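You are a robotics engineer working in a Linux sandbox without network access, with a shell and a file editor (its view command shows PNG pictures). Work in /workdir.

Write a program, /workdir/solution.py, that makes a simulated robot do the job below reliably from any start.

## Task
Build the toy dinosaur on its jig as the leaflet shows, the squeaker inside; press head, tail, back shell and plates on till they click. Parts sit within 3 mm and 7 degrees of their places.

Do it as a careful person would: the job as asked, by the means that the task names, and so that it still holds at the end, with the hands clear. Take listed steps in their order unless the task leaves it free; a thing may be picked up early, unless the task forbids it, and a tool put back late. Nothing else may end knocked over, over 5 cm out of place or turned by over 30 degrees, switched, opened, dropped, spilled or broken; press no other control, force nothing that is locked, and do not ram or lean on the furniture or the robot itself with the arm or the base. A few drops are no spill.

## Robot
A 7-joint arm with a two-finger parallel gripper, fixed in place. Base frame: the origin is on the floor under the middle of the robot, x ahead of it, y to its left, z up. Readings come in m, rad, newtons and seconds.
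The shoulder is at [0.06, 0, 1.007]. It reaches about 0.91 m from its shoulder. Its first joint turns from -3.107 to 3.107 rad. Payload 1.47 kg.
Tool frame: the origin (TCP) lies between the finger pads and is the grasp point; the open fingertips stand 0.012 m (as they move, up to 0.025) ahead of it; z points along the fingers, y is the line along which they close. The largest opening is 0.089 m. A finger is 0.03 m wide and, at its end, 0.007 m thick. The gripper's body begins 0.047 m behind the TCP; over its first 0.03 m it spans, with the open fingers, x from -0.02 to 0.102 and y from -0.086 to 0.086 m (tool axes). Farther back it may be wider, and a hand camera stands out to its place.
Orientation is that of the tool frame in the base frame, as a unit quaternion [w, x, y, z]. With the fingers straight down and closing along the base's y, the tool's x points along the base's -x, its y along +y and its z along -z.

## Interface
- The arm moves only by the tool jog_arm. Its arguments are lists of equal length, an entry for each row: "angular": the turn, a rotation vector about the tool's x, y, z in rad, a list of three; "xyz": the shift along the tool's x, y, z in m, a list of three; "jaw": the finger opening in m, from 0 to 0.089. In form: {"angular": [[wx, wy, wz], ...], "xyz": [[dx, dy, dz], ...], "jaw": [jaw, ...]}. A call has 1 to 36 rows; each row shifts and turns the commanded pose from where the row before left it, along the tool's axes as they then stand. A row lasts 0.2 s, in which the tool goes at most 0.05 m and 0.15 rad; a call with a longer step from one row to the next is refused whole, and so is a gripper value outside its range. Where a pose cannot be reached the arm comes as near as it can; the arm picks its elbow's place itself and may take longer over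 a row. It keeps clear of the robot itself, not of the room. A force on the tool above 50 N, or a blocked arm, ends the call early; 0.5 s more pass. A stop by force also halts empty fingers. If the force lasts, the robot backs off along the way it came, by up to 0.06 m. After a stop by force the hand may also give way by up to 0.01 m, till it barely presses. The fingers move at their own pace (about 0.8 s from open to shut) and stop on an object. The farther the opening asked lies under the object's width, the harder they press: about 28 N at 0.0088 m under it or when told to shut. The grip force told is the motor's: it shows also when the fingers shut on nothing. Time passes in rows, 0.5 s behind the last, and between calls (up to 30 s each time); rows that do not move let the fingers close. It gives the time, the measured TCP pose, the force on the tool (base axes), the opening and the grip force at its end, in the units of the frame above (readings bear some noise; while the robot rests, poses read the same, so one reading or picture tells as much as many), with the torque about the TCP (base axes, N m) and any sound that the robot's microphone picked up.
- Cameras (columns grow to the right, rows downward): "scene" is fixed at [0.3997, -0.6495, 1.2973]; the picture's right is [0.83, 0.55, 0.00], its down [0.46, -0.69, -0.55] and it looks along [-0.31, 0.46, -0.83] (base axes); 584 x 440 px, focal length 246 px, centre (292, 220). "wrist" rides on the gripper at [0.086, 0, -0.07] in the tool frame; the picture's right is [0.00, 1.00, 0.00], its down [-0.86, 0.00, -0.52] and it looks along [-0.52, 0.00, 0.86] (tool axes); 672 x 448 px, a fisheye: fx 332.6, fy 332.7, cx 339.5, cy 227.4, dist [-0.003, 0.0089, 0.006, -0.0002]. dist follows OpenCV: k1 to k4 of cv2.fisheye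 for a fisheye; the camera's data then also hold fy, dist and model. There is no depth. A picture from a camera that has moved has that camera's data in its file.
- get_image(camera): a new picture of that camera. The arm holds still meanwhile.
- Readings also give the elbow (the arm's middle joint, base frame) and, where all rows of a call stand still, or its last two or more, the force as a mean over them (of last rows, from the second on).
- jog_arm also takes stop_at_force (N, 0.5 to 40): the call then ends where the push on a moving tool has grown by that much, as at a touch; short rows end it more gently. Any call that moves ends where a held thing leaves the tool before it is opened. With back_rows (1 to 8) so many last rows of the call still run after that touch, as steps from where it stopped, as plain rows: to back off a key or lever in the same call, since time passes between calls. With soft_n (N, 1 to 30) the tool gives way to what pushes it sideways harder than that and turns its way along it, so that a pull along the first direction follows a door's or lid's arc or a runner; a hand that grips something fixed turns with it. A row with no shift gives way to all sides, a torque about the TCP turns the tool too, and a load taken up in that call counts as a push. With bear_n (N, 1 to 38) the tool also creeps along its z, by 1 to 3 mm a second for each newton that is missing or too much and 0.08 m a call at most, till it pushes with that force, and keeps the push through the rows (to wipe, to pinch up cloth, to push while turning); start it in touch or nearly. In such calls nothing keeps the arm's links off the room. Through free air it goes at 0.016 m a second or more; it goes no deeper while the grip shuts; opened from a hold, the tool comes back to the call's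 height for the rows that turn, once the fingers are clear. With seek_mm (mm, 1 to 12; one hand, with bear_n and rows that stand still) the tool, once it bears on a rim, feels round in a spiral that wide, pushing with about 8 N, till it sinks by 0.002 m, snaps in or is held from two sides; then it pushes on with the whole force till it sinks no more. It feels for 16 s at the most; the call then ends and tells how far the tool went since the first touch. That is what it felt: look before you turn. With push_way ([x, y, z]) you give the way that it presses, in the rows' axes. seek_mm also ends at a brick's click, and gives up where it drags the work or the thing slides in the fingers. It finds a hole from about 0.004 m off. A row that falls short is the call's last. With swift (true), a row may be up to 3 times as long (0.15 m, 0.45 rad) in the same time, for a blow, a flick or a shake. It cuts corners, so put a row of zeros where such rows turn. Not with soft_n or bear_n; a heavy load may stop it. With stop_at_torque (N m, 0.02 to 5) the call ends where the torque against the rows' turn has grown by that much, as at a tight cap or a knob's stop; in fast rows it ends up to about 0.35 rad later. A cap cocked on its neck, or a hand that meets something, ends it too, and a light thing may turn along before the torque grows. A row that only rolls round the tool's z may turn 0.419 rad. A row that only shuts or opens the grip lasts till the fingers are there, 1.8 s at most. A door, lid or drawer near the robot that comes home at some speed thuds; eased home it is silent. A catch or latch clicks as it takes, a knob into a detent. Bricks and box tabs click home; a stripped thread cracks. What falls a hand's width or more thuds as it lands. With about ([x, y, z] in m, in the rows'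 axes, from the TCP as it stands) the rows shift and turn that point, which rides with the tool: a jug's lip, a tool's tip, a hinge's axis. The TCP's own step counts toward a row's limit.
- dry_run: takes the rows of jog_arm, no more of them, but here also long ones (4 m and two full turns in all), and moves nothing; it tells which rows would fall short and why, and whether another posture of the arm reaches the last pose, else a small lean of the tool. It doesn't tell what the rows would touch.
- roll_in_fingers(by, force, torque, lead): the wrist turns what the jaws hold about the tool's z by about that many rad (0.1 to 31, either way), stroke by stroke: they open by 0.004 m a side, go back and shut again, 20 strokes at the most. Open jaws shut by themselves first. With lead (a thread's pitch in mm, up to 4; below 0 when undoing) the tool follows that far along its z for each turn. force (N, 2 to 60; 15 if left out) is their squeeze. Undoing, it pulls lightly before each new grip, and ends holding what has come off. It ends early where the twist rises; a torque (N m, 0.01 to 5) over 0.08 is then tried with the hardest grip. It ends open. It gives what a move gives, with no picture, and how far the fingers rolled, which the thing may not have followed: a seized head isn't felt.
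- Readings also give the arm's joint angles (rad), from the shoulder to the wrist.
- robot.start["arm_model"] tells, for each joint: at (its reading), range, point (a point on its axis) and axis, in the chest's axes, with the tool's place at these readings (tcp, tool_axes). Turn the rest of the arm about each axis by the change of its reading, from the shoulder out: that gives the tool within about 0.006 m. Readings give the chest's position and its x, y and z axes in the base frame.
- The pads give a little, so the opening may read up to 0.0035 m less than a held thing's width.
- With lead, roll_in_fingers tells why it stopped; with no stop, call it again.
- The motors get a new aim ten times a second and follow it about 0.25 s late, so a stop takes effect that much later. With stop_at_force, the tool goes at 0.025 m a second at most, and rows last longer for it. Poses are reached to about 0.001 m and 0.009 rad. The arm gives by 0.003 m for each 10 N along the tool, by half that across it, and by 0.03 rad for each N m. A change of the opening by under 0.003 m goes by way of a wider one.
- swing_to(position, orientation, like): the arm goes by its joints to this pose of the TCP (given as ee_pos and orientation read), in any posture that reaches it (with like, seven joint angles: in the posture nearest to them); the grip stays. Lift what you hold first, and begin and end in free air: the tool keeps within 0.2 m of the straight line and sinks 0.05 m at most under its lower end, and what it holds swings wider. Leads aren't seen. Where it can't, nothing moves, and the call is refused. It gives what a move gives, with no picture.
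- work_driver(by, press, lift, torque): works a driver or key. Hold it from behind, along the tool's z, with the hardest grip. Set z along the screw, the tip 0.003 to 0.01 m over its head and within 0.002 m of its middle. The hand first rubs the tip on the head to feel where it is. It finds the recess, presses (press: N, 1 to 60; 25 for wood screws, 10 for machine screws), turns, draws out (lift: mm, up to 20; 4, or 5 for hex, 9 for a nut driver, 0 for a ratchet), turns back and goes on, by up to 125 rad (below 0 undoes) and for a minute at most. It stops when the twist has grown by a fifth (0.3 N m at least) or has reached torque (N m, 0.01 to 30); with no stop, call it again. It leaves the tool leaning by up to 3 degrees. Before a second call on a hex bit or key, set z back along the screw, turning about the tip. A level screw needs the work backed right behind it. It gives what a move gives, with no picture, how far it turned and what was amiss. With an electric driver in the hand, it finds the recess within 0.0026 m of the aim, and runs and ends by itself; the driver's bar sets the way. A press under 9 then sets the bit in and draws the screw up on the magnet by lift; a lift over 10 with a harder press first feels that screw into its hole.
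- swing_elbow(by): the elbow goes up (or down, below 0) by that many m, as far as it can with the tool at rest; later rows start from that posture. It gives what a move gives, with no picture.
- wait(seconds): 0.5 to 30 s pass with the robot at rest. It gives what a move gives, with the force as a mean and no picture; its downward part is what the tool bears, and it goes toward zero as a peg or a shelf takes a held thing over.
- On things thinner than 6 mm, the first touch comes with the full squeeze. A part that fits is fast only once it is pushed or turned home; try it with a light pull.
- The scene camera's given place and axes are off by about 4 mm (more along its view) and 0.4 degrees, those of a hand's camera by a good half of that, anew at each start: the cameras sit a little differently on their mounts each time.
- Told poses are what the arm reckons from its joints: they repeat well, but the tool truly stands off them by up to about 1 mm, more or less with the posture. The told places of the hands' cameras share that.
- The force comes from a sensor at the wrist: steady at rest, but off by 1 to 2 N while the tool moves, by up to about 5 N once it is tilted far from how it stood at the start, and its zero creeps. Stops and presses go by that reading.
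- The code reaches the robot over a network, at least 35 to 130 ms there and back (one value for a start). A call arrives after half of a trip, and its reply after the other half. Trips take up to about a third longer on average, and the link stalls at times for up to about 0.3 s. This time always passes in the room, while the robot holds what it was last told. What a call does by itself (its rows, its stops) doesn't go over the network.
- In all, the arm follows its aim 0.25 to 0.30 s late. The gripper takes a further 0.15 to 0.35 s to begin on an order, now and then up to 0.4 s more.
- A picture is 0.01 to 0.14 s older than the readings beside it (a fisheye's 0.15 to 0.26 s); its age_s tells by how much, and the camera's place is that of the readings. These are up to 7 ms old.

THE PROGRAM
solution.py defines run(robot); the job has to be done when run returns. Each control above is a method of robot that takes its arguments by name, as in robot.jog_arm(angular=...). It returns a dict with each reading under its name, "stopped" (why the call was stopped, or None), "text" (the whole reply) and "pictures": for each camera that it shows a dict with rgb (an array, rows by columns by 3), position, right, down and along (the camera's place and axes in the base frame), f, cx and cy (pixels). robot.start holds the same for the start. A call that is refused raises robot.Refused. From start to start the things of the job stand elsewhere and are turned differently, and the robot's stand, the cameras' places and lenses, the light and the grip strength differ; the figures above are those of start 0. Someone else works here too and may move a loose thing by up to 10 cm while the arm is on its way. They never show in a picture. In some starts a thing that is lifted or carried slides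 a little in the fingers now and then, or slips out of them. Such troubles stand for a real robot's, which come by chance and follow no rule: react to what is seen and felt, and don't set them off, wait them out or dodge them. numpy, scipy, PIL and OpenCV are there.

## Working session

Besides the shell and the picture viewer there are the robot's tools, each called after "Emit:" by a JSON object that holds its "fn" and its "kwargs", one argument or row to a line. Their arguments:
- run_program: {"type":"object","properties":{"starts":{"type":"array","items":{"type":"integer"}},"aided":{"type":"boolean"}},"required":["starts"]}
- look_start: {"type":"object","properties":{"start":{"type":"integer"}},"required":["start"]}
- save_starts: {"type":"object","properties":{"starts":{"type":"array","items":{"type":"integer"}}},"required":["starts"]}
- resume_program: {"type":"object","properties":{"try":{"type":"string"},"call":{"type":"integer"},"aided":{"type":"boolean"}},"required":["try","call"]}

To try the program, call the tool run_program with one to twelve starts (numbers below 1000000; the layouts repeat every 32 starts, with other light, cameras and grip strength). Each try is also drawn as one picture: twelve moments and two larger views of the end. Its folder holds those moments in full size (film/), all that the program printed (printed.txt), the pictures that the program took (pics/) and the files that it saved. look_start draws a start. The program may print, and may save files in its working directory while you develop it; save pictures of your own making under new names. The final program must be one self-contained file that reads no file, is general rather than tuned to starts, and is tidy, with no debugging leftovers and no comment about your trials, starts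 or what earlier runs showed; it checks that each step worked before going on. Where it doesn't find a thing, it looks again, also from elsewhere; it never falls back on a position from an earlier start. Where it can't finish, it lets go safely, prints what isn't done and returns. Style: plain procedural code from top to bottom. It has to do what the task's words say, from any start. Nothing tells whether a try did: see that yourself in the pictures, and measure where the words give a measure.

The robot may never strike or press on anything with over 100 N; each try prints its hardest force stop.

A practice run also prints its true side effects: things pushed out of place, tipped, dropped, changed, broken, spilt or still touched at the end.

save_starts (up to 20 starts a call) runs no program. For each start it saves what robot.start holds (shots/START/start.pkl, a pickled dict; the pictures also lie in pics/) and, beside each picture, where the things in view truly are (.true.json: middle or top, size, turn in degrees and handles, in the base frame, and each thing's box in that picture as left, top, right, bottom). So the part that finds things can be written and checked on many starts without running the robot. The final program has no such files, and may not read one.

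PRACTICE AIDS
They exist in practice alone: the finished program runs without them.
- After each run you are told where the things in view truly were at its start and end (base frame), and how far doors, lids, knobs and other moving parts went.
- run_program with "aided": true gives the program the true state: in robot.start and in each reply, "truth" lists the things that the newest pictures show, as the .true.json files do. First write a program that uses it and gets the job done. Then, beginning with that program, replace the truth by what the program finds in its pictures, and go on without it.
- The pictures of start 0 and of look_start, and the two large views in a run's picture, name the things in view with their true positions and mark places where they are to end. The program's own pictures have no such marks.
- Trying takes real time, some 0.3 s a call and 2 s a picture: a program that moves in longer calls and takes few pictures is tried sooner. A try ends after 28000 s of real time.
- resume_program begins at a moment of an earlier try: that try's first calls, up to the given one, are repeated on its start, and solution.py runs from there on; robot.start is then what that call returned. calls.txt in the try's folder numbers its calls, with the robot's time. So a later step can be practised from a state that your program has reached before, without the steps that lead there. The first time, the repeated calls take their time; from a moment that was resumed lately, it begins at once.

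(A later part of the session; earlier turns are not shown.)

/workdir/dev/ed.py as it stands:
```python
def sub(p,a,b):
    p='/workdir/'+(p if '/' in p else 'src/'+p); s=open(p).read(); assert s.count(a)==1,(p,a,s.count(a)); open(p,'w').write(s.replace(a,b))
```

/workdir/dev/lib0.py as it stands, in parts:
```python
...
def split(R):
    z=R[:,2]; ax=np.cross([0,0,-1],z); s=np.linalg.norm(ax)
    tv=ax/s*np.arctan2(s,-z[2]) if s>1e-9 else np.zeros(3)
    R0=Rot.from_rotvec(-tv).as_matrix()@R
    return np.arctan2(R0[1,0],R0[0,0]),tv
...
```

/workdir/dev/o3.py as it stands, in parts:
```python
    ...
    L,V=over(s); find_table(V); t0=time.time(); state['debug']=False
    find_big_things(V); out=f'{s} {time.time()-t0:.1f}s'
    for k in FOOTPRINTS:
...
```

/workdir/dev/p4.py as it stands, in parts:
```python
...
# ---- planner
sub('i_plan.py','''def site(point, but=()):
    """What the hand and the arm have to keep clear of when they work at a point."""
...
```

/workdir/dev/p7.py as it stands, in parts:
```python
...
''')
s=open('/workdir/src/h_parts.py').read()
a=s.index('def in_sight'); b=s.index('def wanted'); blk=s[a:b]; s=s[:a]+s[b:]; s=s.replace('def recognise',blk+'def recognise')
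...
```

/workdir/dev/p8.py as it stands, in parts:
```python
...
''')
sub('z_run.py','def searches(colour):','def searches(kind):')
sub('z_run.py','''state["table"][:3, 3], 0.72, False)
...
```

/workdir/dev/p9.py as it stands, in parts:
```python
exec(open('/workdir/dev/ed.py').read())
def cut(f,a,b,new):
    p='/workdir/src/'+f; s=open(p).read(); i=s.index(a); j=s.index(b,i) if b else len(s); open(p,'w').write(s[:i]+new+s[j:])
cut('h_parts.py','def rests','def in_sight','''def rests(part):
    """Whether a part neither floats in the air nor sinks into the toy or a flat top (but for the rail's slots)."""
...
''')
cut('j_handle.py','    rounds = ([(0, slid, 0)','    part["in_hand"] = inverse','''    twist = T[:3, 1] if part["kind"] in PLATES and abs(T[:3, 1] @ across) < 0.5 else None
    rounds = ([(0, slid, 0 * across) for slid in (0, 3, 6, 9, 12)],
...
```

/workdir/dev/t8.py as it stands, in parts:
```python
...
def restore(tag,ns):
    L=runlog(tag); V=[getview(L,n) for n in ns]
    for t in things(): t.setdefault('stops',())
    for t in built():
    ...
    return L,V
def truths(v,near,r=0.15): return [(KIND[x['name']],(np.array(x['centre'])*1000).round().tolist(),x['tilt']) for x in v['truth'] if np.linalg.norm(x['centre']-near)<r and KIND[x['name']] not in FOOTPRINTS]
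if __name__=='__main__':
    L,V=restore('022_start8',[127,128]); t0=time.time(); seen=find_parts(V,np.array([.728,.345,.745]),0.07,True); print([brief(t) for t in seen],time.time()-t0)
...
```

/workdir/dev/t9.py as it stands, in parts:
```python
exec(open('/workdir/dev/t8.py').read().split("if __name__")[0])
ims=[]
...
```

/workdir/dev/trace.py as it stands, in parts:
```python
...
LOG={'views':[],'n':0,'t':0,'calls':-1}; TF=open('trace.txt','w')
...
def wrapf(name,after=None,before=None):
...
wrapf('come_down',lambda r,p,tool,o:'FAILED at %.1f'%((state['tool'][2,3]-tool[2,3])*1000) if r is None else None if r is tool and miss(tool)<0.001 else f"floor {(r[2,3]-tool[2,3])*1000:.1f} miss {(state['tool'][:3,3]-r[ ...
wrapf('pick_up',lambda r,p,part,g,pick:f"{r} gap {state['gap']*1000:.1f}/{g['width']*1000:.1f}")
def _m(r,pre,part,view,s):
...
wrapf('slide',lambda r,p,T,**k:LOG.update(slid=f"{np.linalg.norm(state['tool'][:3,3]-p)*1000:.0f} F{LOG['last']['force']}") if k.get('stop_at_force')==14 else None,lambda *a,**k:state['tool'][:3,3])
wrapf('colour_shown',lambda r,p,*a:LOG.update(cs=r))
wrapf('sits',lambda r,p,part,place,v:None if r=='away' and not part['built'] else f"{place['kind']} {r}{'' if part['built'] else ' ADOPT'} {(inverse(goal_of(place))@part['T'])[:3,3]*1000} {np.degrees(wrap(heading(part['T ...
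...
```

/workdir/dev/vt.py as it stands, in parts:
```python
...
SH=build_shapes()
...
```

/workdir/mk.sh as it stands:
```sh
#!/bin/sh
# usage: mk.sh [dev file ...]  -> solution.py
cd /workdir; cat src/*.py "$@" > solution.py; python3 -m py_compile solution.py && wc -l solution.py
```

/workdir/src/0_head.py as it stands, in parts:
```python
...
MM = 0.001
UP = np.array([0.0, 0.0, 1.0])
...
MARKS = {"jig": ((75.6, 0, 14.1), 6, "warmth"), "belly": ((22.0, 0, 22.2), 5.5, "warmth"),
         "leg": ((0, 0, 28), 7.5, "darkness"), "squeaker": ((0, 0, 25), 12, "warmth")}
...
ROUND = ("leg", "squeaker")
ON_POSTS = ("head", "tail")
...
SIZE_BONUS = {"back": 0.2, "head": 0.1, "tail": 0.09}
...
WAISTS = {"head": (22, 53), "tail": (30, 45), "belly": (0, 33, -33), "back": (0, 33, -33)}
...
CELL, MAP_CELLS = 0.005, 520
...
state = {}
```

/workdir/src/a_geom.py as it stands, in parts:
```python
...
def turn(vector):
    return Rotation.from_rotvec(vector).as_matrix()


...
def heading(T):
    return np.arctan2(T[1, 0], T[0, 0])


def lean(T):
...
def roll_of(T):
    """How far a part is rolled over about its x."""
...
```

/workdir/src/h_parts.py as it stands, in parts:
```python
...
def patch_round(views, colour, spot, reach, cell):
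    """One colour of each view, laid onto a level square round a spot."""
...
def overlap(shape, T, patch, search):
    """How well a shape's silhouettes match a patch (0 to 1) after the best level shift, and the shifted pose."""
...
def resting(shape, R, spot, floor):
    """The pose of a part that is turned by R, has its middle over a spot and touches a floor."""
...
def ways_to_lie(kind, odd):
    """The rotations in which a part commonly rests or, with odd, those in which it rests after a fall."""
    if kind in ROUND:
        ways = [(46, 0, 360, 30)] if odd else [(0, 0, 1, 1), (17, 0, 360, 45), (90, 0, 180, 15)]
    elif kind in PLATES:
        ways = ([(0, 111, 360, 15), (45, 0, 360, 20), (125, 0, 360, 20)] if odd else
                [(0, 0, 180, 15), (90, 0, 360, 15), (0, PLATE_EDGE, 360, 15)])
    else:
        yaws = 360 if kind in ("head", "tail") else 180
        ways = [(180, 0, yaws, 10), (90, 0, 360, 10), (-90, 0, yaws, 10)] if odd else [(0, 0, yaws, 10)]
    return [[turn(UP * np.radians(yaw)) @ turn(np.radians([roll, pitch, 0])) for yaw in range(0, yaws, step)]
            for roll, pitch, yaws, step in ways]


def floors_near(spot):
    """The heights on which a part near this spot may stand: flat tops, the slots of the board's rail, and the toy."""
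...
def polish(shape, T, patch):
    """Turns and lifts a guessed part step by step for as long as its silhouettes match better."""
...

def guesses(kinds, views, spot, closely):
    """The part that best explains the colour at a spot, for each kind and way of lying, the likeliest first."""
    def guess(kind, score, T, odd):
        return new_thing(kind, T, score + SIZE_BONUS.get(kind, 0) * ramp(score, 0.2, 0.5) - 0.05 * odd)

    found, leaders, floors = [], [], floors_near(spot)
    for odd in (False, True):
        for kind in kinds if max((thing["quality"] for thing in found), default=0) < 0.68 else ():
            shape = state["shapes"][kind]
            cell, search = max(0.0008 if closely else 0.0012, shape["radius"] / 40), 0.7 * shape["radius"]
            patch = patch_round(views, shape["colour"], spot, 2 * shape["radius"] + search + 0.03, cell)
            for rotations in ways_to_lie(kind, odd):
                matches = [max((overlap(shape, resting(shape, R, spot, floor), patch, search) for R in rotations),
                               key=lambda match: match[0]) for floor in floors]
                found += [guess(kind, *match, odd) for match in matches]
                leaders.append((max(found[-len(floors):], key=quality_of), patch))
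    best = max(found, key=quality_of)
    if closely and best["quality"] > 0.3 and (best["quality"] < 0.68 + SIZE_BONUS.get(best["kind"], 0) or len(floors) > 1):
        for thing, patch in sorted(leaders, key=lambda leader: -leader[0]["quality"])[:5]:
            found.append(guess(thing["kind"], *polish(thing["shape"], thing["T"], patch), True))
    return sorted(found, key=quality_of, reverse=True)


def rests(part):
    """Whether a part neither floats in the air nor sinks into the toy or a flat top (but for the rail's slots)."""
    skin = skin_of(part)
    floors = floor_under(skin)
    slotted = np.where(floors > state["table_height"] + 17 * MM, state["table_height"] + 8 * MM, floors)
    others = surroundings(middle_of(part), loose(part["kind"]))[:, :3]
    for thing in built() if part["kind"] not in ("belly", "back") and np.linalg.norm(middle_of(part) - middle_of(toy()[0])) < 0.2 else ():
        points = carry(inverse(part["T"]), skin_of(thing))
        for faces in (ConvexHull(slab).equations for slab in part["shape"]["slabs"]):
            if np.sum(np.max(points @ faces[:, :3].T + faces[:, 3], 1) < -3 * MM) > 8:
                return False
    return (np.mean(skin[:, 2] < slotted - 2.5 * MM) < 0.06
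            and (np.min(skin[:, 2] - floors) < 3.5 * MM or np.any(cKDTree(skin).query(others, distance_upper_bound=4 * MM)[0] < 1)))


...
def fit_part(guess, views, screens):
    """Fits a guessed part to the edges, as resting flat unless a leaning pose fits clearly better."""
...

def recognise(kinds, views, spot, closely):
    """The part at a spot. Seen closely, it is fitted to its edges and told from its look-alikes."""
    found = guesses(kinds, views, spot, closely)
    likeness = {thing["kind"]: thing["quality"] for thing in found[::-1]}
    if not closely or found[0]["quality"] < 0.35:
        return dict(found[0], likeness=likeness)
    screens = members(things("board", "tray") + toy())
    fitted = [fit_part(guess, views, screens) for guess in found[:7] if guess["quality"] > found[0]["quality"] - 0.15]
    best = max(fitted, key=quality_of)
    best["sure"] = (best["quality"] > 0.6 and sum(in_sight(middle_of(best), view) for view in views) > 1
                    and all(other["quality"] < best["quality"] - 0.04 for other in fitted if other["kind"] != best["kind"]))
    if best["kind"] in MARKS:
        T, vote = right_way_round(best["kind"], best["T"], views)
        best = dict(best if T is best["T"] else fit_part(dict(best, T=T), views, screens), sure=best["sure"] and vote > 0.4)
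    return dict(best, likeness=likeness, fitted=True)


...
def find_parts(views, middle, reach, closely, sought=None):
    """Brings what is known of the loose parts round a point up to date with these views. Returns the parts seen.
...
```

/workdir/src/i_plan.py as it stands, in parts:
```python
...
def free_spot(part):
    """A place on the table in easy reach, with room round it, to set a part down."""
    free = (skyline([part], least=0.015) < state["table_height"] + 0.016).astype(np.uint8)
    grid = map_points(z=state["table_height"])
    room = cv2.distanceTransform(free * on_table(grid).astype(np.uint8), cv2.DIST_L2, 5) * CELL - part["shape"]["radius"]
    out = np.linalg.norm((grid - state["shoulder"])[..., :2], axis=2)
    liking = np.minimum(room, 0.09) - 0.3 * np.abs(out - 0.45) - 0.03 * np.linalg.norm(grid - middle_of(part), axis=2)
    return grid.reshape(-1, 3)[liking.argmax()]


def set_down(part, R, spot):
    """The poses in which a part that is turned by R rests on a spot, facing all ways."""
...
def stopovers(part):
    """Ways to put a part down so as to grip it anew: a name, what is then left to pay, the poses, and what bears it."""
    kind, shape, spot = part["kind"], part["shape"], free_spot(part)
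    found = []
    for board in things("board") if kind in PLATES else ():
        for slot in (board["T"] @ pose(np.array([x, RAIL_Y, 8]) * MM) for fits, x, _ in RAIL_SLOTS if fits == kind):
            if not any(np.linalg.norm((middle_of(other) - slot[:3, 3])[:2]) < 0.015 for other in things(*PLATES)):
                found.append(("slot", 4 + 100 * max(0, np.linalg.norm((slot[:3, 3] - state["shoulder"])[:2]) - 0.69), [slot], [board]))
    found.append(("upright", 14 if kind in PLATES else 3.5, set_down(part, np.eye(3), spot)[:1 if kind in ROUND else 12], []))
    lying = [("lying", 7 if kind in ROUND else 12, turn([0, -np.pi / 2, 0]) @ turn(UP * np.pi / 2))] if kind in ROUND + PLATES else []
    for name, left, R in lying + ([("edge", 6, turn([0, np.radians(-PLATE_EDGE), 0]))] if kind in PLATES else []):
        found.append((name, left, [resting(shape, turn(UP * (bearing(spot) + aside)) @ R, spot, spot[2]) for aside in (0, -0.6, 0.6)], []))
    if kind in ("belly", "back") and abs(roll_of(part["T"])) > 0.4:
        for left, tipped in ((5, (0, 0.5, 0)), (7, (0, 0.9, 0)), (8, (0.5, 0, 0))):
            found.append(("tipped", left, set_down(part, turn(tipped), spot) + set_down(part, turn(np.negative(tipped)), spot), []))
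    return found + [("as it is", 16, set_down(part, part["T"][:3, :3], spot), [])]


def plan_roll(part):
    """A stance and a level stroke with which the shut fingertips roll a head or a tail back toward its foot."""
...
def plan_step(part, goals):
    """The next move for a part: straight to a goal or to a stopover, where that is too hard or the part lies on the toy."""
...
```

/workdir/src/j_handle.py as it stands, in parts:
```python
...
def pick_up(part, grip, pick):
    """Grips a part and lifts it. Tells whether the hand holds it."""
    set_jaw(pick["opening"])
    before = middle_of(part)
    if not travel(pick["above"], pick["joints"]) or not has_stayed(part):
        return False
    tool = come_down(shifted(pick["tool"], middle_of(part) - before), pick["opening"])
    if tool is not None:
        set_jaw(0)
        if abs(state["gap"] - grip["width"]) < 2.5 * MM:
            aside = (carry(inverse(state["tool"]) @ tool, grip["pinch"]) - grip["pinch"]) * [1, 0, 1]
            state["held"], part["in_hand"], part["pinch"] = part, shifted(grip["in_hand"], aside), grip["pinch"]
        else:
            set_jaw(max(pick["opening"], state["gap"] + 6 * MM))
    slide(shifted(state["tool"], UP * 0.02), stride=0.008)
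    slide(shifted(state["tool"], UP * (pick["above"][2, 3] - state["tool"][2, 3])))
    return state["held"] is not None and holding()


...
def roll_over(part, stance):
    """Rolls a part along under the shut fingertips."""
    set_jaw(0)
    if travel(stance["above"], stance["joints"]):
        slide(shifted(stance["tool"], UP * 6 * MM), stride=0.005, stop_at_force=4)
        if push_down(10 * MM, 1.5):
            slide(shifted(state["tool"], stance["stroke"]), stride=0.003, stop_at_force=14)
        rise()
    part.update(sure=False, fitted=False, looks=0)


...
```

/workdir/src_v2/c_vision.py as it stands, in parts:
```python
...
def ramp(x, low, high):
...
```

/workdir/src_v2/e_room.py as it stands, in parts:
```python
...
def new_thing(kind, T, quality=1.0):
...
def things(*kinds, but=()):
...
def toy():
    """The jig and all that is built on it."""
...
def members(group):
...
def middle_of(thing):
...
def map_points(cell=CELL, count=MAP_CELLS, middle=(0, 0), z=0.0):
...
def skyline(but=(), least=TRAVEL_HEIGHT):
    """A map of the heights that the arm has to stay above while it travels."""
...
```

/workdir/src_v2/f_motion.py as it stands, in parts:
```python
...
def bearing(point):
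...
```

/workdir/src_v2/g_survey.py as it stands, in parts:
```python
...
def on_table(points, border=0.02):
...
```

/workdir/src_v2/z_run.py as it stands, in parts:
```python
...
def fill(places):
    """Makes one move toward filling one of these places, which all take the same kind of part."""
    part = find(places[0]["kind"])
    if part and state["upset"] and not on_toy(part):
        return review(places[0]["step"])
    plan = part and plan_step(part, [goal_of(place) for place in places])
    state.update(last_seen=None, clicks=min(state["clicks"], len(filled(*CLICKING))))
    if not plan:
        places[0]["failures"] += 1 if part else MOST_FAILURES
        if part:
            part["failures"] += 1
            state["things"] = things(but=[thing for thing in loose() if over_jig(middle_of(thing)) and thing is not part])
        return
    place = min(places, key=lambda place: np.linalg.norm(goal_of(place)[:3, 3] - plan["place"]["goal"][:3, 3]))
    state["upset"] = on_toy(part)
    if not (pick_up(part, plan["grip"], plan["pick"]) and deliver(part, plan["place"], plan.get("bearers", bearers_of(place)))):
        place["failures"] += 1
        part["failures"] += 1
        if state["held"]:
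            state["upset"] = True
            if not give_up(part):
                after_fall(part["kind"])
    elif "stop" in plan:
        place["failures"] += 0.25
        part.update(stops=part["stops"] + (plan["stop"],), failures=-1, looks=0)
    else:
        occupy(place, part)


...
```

```bash
cd /workdir && sed -n 425,434p runs/025_start12/calls.txt | cut -c1-400; cat runs/025_start12/printed.txt | tail -5 | cut -c1-300
```

```text
425 714.3 s jog_arm
426 716.9 s jog_arm
427 718.4 s jog_arm
428 720.3 s jog_arm
429 721.7 s jog_arm
430 722.9 s jog_arm
431 724.0 s jog_arm
432 725.2 s jog_arm
433 726.3 s swing_to
434 727.8 s swing_to
Not done, not in place: leg, leg, leg, leg, belly, squeaker, head, tail, back, small plate, medium plate, large plate, medium plate, small plate
```

```bash
cd /workdir && cat > /tmp/e1.py <<'EOF'
exec(open('/workdir/dev/ed.py').read())
s=open('/workdir/src/h_parts.py').read()
a=s.index('def guesses('); b=s.index('def rests(')
s=s[:a]+'''def guesses(kinds, views, spot, closely, odd):
    """The part that best explains the colour at a spot, for each kind and way of lying, the likeliest first."""
    def guess(kind, score, T, odd):
        return new_thing(kind, T, score + SIZE_BONUS.get(kind, 0) * ramp(score, 0.2, 0.5) - 0.05 * odd)

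    found, leaders, floors = [], [], floors_near(spot)
    for kind in kinds:
        shape = state["shapes"][kind]
        cell, search = max(0.0008 if closely else 0.0012, shape["radius"] / 40), 0.7 * shape["radius"]
        patch = patch_round(views, shape["colour"], spot, 2 * shape["radius"] + search + 0.03, cell)
        for rotations in ways_to_lie(kind, odd):
            matches = [max((overlap(shape, resting(shape, R, spot, floor), patch, search) for R in rotations),
                           key=lambda match: match[0]) for floor in floors]
            found += [guess(kind, *match, odd) for match in matches]
            leaders.append((max(found[-len(floors):], key=quality_of), patch))
    best = max(found, key=quality_of)
    if closely and best["quality"] > 0.3 and (best["quality"] < 0.68 + SIZE_BONUS.get(best["kind"], 0) or len(floors) > 1):
        for thing, patch in sorted(leaders, key=lambda leader: -leader[0]["quality"])[:4]:
            found.append(guess(thing["kind"], *polish(thing["shape"], thing["T"], patch), True))
    return sorted(found, key=quality_of, reverse=True)


'''+s[b:]
a=s.index('def recognise('); b=s.index('    best["sure"] = ')
s=s[:a]+'''def recognise(kinds, views, spot, closely):
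    """The part at a spot. Seen closely, it is fitted to its edges and told from its look-alikes."""
    screens, found, fitted = members(things("board", "tray") + toy()), [], []
    for odd in (False, True):
        new = guesses(kinds, views, spot, closely, odd)
        found = sorted(found + new, key=quality_of, reverse=True)
        if closely and found[0]["quality"] > 0.35:
            fitted += [fit_part(guess, views, screens) for guess in new[:6] if guess["quality"] > found[0]["quality"] - 0.15 - 0.1 * odd]
        if max(map(quality_of, fitted or found)) > 0.7:
            break
    likeness = {thing["kind"]: thing["quality"] for thing in found[::-1]}
    if not fitted:
        return dict(found[0], likeness=likeness)
    best = max(fitted, key=quality_of)
'''+s[b:]
open('/workdir/src/h_parts.py','w').write(s)
sub('h_parts.py','''    if best["kind"] in MARKS:
''','''    if best["kind"] in ROUND or best["kind"] in MARKS and lean(best["T"]) < 1:
''')
sub('j_handle.py','''< 2.5 * MM:
            aside''','''< max(2.5 * MM, 0.1 * grip["width"]):
            aside''')
sub('i_plan.py','''    free = (skyline([part], least=0.015) < state["table_height"] + 0.016).astype(np.uint8)
    grid = map_points(z=state["table_height"])
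    room = cv2.distanceTransform(free * on_table(grid).astype(np.uint8), cv2.DIST_L2, 5) * CELL - part["shape"]["radius"]
    out = np.linalg.norm((grid - state["shoulder"])[..., :2], axis=2)
    liking = np.minimum(room, 0.09) - 0.3 * np.abs(out - 0.45) - 0.03 * np.linalg.norm(grid - middle_of(part), axis=2)
''','''    heights, grid = skyline([part], least=0.015) - state["table_height"], map_points(z=state["table_height"])
    room, elbow_room = (cv2.distanceTransform(free.astype(np.uint8), cv2.DIST_L2, 5) * CELL
                        for free in ((heights < 0.016) & on_table(grid), heights < 0.15))
    out = np.linalg.norm((grid - state["shoulder"])[..., :2], axis=2)
    liking = (np.minimum(room - part["shape"]["radius"], 0.09) + 0.4 * np.minimum(elbow_room, 0.2) - 0.3 * np.abs(out - 0.45)
              - 0.03 * np.linalg.norm(grid - middle_of(part), axis=2))
''')
sub('i_plan.py','''    return found + [("as it is", 16, set_down(part, part["T"][:3, :3], spot), [])]''',
'''    yaws = bearing(spot) - heading(part["T"]) + np.array([0, -0.5, 0.5, np.pi, np.pi - 0.5, np.pi + 0.5])
    return found + [("as it is", 16, [resting(shape, turn(UP * yaw) @ part["T"][:3, :3], spot, spot[2]) for yaw in yaws], [])]''')
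sub('z_run.py','''    plan = part and plan_step(''','''    stroke = part and part["kind"] in ON_POSTS and abs(roll_of(part["T"])) > 0.8 and part["stops"][-3:] != ("roll",) * 3 and plan_roll(part)
    if stroke:
        places[0]["failures"] += 0.25
        return roll_over(part, stroke)
    plan = part and plan_step(''')
sub('j_handle.py','''    part.update(sure=False, fitted=False, looks=0)
''','''    part.update(sure=False, fitted=False, looks=0, stops=part["stops"] + ("roll",))
    state["last_seen"] = None
''')
sub('dev/trace.py','''f"{r} gap {state['gap']*1000:.1f}/''','''f"{r} gap {LOG.pop('shut',-1):.1f}/''')
sub('dev/trace.py','''wrapf('colour_shown\'''','''wrapf('set_jaw',lambda r,p,o:LOG.update(shut=state['gap']*1000) if o==0 else None)
wrapf('colour_shown\'''')
EOF
python3 /tmp/e1.py && cat > dev/t10.py <<'EOF'
# regression: re-run close inspections of earlier traces
exec(open('/workdir/dev/t8.py').read().split("if __name__")[0])
import re
def cases(tag,pat):
    for l in open(f'/workdir/runs/{tag}/trace.txt'):
        m=re.match(r'\d+s c\d+ v(\d+) inspect (\w+) \[([^\]]*)\] r([0-9.]+) -> (.*) views (\d)(.*)',l)
        if m and re.search(pat,l) and int(m.group(6))>1: yield int(m.group(1)),m.group(2),np.array(m.group(3).split(),float)/1000,float(m.group(4)),m.group(5),int(m.group(6)),m.group(7)
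def redo(tag,pat,most=99):
    for k,(v,kind,p,r,old,n,tr) in enumerate(cases(tag,pat)):
        if k>=most: break
        kind=kind if kind in SH else kind+' plate'
        L,V=restore(tag,list(range(v-n,v))); t0=time.time()
        seen=[t for t in find_parts(V,p,r,True,kind) if t['shape']['colour']==SH[kind]['colour']]
        part=min(seen,key=lambda t:np.linalg.norm(middle_of(t)-p),default=None)
        print(tag[4:],v,re.sub(r'\[[^\]]*\] ','',old),'|',tr[-5:],'|',part and f"{part['kind']} q{part['quality']:.2f} L{np.degrees(lean(part['T'])):.0f} {'' if part['sure'] else 'UNSURE'} {[round(float(np.linalg.norm(middle_of(part)*1000-c))) for k,c,_ in truths(V[-1],middle_of(part),0.03) if k==part['kind']]}",f"{time.time()-t0:.1f}s",flush=True)
if __name__=='__main__':
    for tag in sys.argv[3:]: redo(tag,sys.argv[1],int(sys.argv[2]))
EOF
OMP_NUM_THREADS=1 python3 dev/t10.py 'inspect (tail|head|belly|back).*( L(8|1[0-9][0-9]|[6-9][0-9])[0-9]?$|None)' 9 025_start12 025_start14 025_start19 025_start22
```

```text
start12 45 tail q0.75 L80 r-80 h-60 | ] L81 | tail q0.75 L80  [3] 2.2s
start12 47 tail q0.71 L73 r-73 h-61 | ] L81 | tail q0.72 L72  [4] 1.0s
start12 52 tail q0.60 L0 h-61 | ] L81 | tail q0.75 L80  [3] 5.7s
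start12 56 tail q0.56 L0 h-61 UNSURE | ] L81 | tail q0.77 L81  [3] 7.8s
start12 58 tail q0.76 L80 r-80 h-63 | ] L81 | tail q0.75 L80  [3] 1.5s
start12 70 belly q0.88 L180 r180 h92 UNSURE |  L180 | belly q0.89 L180  [1] 2.8s
start12 74 belly q0.80 L180 r-180 h92 UNSURE |  L180 | belly q0.80 L180  [2] 15.7s
start12 78 belly q0.89 L180 r180 h92 UNSURE |  L180 | belly q0.89 L180  [1] 2.3s
start12 83 belly q0.90 L180 r180 h92 UNSURE |  L180 | belly q0.90 L180  [2] 2.3s
start14 39 tail q0.61 L0 h20 | ] L81 | tail q0.79 L81  [2] 1.1s
start14 43 tail q0.58 L0 h20 UNSURE | ] L81 | tail q0.78 L81  [3] 2.8s
start14 45 tail q0.63 L0 h18 | ] L81 | tail q0.76 L82  [4] 3.8s
start14 47 tail q0.60 L0 h20 | ] L81 | tail q0.79 L81  [2] 4.2s
start14 59 belly q0.78 L180 r-180 h93 UNSURE |  L180 | belly q0.78 L180  [2] 3.0s
start14 62 None |  | belly q0.82 L180  [2] 13.8s
start14 69 None |  | belly q0.82 L180  [2] 2.5s
start14 72 None |  | None 1.3s
start14 75 None |  | None 3.1s
start19 63 belly q0.84 L180 r180 h30 UNSURE |  L180 | belly q0.85 L180  [2] 3.6s
start19 67 belly q0.78 L180 r180 h30 UNSURE |  L180 | belly q0.78 L180  [2] 4.6s
start19 70 None |  | belly q0.86 L180  [2] 3.5s
start19 78 belly q0.86 L180 r180 h30 UNSURE |  L180 | belly q0.86 L180  [2] 8.4s
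start19 81 None |  | belly q0.86 L180  [2] 3.3s
start19 84 None |  | None 0.5s
start19 87 None |  | None 2.6s
start19 90 None |  | None 4.3s
start19 93 None |  | None 6.1s
start22 35 tail q0.70 L71 r-71 h144 | ] L81 | tail q0.74 L81  [1] 4.7s
start22 55 belly q0.79 L180 r180 h-1 UNSURE |  L180 | belly q0.79 L180  [2] 5.8s
start22 59 belly q0.76 L180 r180 h-1 UNSURE |  L180 | belly q0.76 L180  [2] 6.6s
start22 63 belly q0.78 L180 r180 h-1 UNSURE |  L180 | belly q0.78 L180  [2] 3.3s
start22 66 None |  | belly q0.78 L180  [2] 1.8s
start22 69 None |  | None 10.7s
start22 76 None |  | belly q0.78 L180  [2] 2.1s
start22 79 None |  | belly q0.78 L180  [2] 1.7s
start22 82 None |  | None 0.0s
```

```bash
cd /workdir && grep -h "belly" runs/025_start14/trace.txt | tail -9 | cut -c1-130; grep -h "belly" runs/025_start22/trace.txt | tail -9 | cut -c1-130; OMP_NUM_THREADS=1 python3 dev/t10.py 'inspect back.*(L1[5-8][0-9]$|8[0-9][0-9].*None)' 9 025_start12 025_start14 025_start19 025_start22
```

```text
1264s c636 v152 inspect belly [ 613.3 -134.4  758.8] r0.07 -> belly [ 613.6 -133.8  758.8] q0.89 L180 r-180 h153 UNSURE views 4 tr
1278s c645 v155 inspect belly [ 613.6 -133.8  758.8] r0.07 -> None views 3
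1297s c654 v158 inspect belly [672.4 142.2 755.1] r0.17 -> None views 3
1319s c664 v161 inspect belly [671.2 376.  755.1] r0.17 -> None views 3
1352s c676 v164 inspect belly [ 968.  -557.7  755.1] r0.17 -> None views 3
1361s c685 v167 inspect belly [ 966.8 -323.9  755.1] r0.17 -> None views 3
1361s c685 v167 inspect belly [965.6 -90.1 755.1] r0.17 -> None views 0
1378s c696 v170 inspect belly [964.4 143.7 755.1] r0.17 -> None views 3
1399s c705 v173 inspect belly [963.1 377.5 755.1] r0.17 -> None views 3
896s c485 v112 inspect belly [ 677.5 -282.5  755. ] r0.17 -> None views 3
919s c494 v115 inspect belly [677.5 -47.5 755. ] r0.17 -> None views 3
936s c504 v118 inspect belly [677.5 187.5 755. ] r0.17 -> None views 3
964s c513 v121 inspect belly [677.5 422.5 755. ] r0.17 -> None views 3
995s c525 v124 inspect belly [ 972.5 -517.5  755. ] r0.17 -> None views 3
1004s c534 v127 inspect belly [ 972.5 -282.5  755. ] r0.17 -> None views 3
1016s c546 v130 inspect belly [972.5 -47.5 755. ] r0.17 -> None views 3
1034s c560 v133 inspect belly [972.5 187.5 755. ] r0.17 -> None views 3
1044s c570 v136 inspect belly [972.5 422.5 755. ] r0.17 -> None views 3
start12 107 back q0.64 L0 h137 |  L180 | back q0.80 L180  [2] 23.7s
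start12 110 None |  | back q0.79 L180  [2] 12.1s
start12 113 None |  | back q0.80 L180  [2] 31.0s
start12 124 None |  | back q0.78 L180  [2] 8.0s
start12 127 None |  | back q0.83 L180  [2] 11.9s
start12 178 back q0.69 L12 r10 h139 |  L180 | back q0.79 L180  [3] 24.2s
start12 180 back q0.65 L21 r21 h137 |  L180 | back q0.77 L180  [2] 10.7s
start12 182 back q0.64 L21 r21 h137 |  L180 | back q0.77 L180  [2] 9.9s
start22 146 back q0.72 L19 r-19 h123 |  L152 | back q0.71 L19  [7] 1.0s
start22 149 back q0.70 L18 r-18 h123 |  L152 | back q0.69 L18  [9] 2.4s
start22 152 back q0.70 L18 r-18 h123 |  L152 | back q0.69 L18  [7] 2.3s
```

```bash
cd /workdir && cat > /tmp/e2.py <<'EOF'
exec(open('/workdir/dev/ed.py').read())
sub('h_parts.py','''    return (np.mean(skin[:, 2] < slotted - 2.5 * MM) < 0.06
            and (np.min(skin[:, 2] - floors) < 3.5 * MM or np.any(cKDTree(skin).query(others, distance_upper_bound=4 * MM)[0] < 1)))''',
'''    stands = np.min(skin[:, 2] - floors) < 3.5 * MM and not (part["kind"] in WAISTS and 0.15 < lean(part["T"]) < 0.7)
    propped = np.any(cKDTree(skin).query(others, distance_upper_bound=4 * MM)[0] < 1)
    return np.mean(skin[:, 2] < slotted - 2.5 * MM) < 0.06 and (stands or propped)''')
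sub('h_parts.py','''"""Whether a part neither floats in the air nor sinks into the toy or a flat top (but for the rail's slots)."""''',
'''"""Whether a part neither floats or leans on nothing nor sinks into the toy or a flat top (but for the rail's slots)."""''')
sub('h_parts.py','''(-90, 0, yaws, 10)] if odd else [(0, 0, yaws, 10)]
''','''(-90, 0, yaws, 10)] if odd else [(0, 0, yaws, 10)]
        ways += [(152, 0, 360, 10)] if odd and kind == "back" else []
''')
EOF
python3 /tmp/e2.py;  OMP_NUM_THREADS=1 python3 dev/t10.py 'inspect back.*(L1[5-8][0-9]$)' 9 025_start14 025_start19 025_start22; OMP_NUM_THREADS=1 python3 dev/t10.py 'inspect (back|head|tail|belly).*truth' 9 024_start100 024_start104 024_start109 024_start114 024_start121 024_start125
```

```text
start22 146 back q0.72 L19 r-19 h123 |  L152 | back q0.80 L152  [2] 3.3s
start22 149 back q0.70 L18 r-18 h123 |  L152 | back q0.78 L152  [2] 2.7s
start22 152 back q0.70 L18 r-18 h123 |  L152 | back q0.78 L152  [2] 3.4s
start100 43 belly q0.84 L0 h79 | 6] L0 | belly q0.84 L0  [1] 6.2s
start100 57 head q0.77 L0 h-120 | 1] L0 | head q0.77 L0  [1] 3.4s
start100 66 head q0.84 L45 h1 | ] L44 | head q0.84 L45  [2] 4.6s
start100 68 head q0.85 L45 h1 | ] L44 | head q0.84 L45  [1] 5.1s
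start100 72 head q0.88 L0 h0 |  ] L0 | head q0.88 L0  [1] 0.4s
start100 81 tail q0.80 L0 h-89 | 9] L0 | tail q0.80 L0  [2] 0.3s
start100 90 back q0.79 L0 h73 | 2] L0 | back q0.79 L0  [2] 0.2s
start104 51 belly q0.83 L0 h-38 |  ] L0 | belly q0.83 L0  [1] 4.8s
start104 65 head q0.87 L0 h-4 | 2] L0 | head q0.87 L0  [1] 0.5s
start104 72 tail q0.83 L0 h149 |  ] L0 | tail q0.83 L0  [3] 0.3s
start104 81 back q0.73 L0 h84 | 1] L0 | back q0.72 L0  [1] 0.2s
start109 41 belly q0.83 L5 h-100 | 2] L5 | belly q0.83 L5  [1] 4.1s
start109 55 head q0.70 L0 h-108 | 7] L0 | head q0.70 L0  [1] 1.0s
start109 62 tail q0.77 L0 h-128 |  ] L0 | tail q0.77 L0  [2] 0.3s
start109 71 back q0.90 L0 h139 | 2] L0 | back q0.90 L0  [2] 0.2s
start114 41 belly q0.84 L4 h62 |  ] L4 | belly q0.84 L4  [1] 4.2s
start114 55 head q0.81 L0 h-125 | 1] L0 | head q0.81 L0  [1] 0.6s
start114 62 tail q0.78 L0 h58 |  ] L0 | tail q0.77 L0  [3] 0.3s
start114 71 back q0.92 L0 h123 | 2] L0 | back q0.92 L0  [2] 0.7s
start114 75 back q0.93 L0 h30 | 2] L0 | back q0.93 L0  [1] 0.2s
start121 42 belly q0.82 L0 h101 | 2] L0 | belly q0.82 L0  [1] 4.2s
start121 56 head q0.81 L0 h29 |  ] L0 | head q0.81 L0  [1] 0.5s
start121 63 tail q0.80 L0 h121 |  ] L0 | tail q0.80 L0  [2] 0.3s
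start121 65 tail q0.80 L0 h121 |  ] L0 | tail q0.80 L0  [2] 0.7s
start121 67 tail q0.80 L0 h121 | 9] L0 | tail q0.80 L0  [2] 0.7s
start121 71 tail q0.81 L0 h-180 | 9] L0 | tail q0.81 L0  [2] 0.3s
start121 80 back q0.65 L0 h6 | 2] L0 | back q0.66 L0  [1] 2.7s
start125 41 belly q0.84 L0 h78 | 1] L0 | belly q0.84 L0  [1] 2.5s
start125 55 head q0.79 L0 h-113 | 2] L0 | head q0.79 L0  [1] 0.5s
start125 64 head q0.79 L46 h11 | ] L45 | head q0.79 L46  [3] 3.1s
start125 66 head q0.75 L45 h11 | ] L45 | head q0.75 L45  [1] 4.9s
start125 70 head q0.88 L0 h150 | 1] L0 | head q0.88 L0  [1] 0.4s
start125 79 tail q0.82 L0 h-5 | 1] L0 | tail q0.82 L0  [2] 0.3s
start125 88 back q0.80 L2 h5 |  ] L2 | back q0.80 L2  [1] 0.2s
```

```bash
cd /workdir && ./mk.sh dev/trace.py
```

```text
2228 solution.py
```

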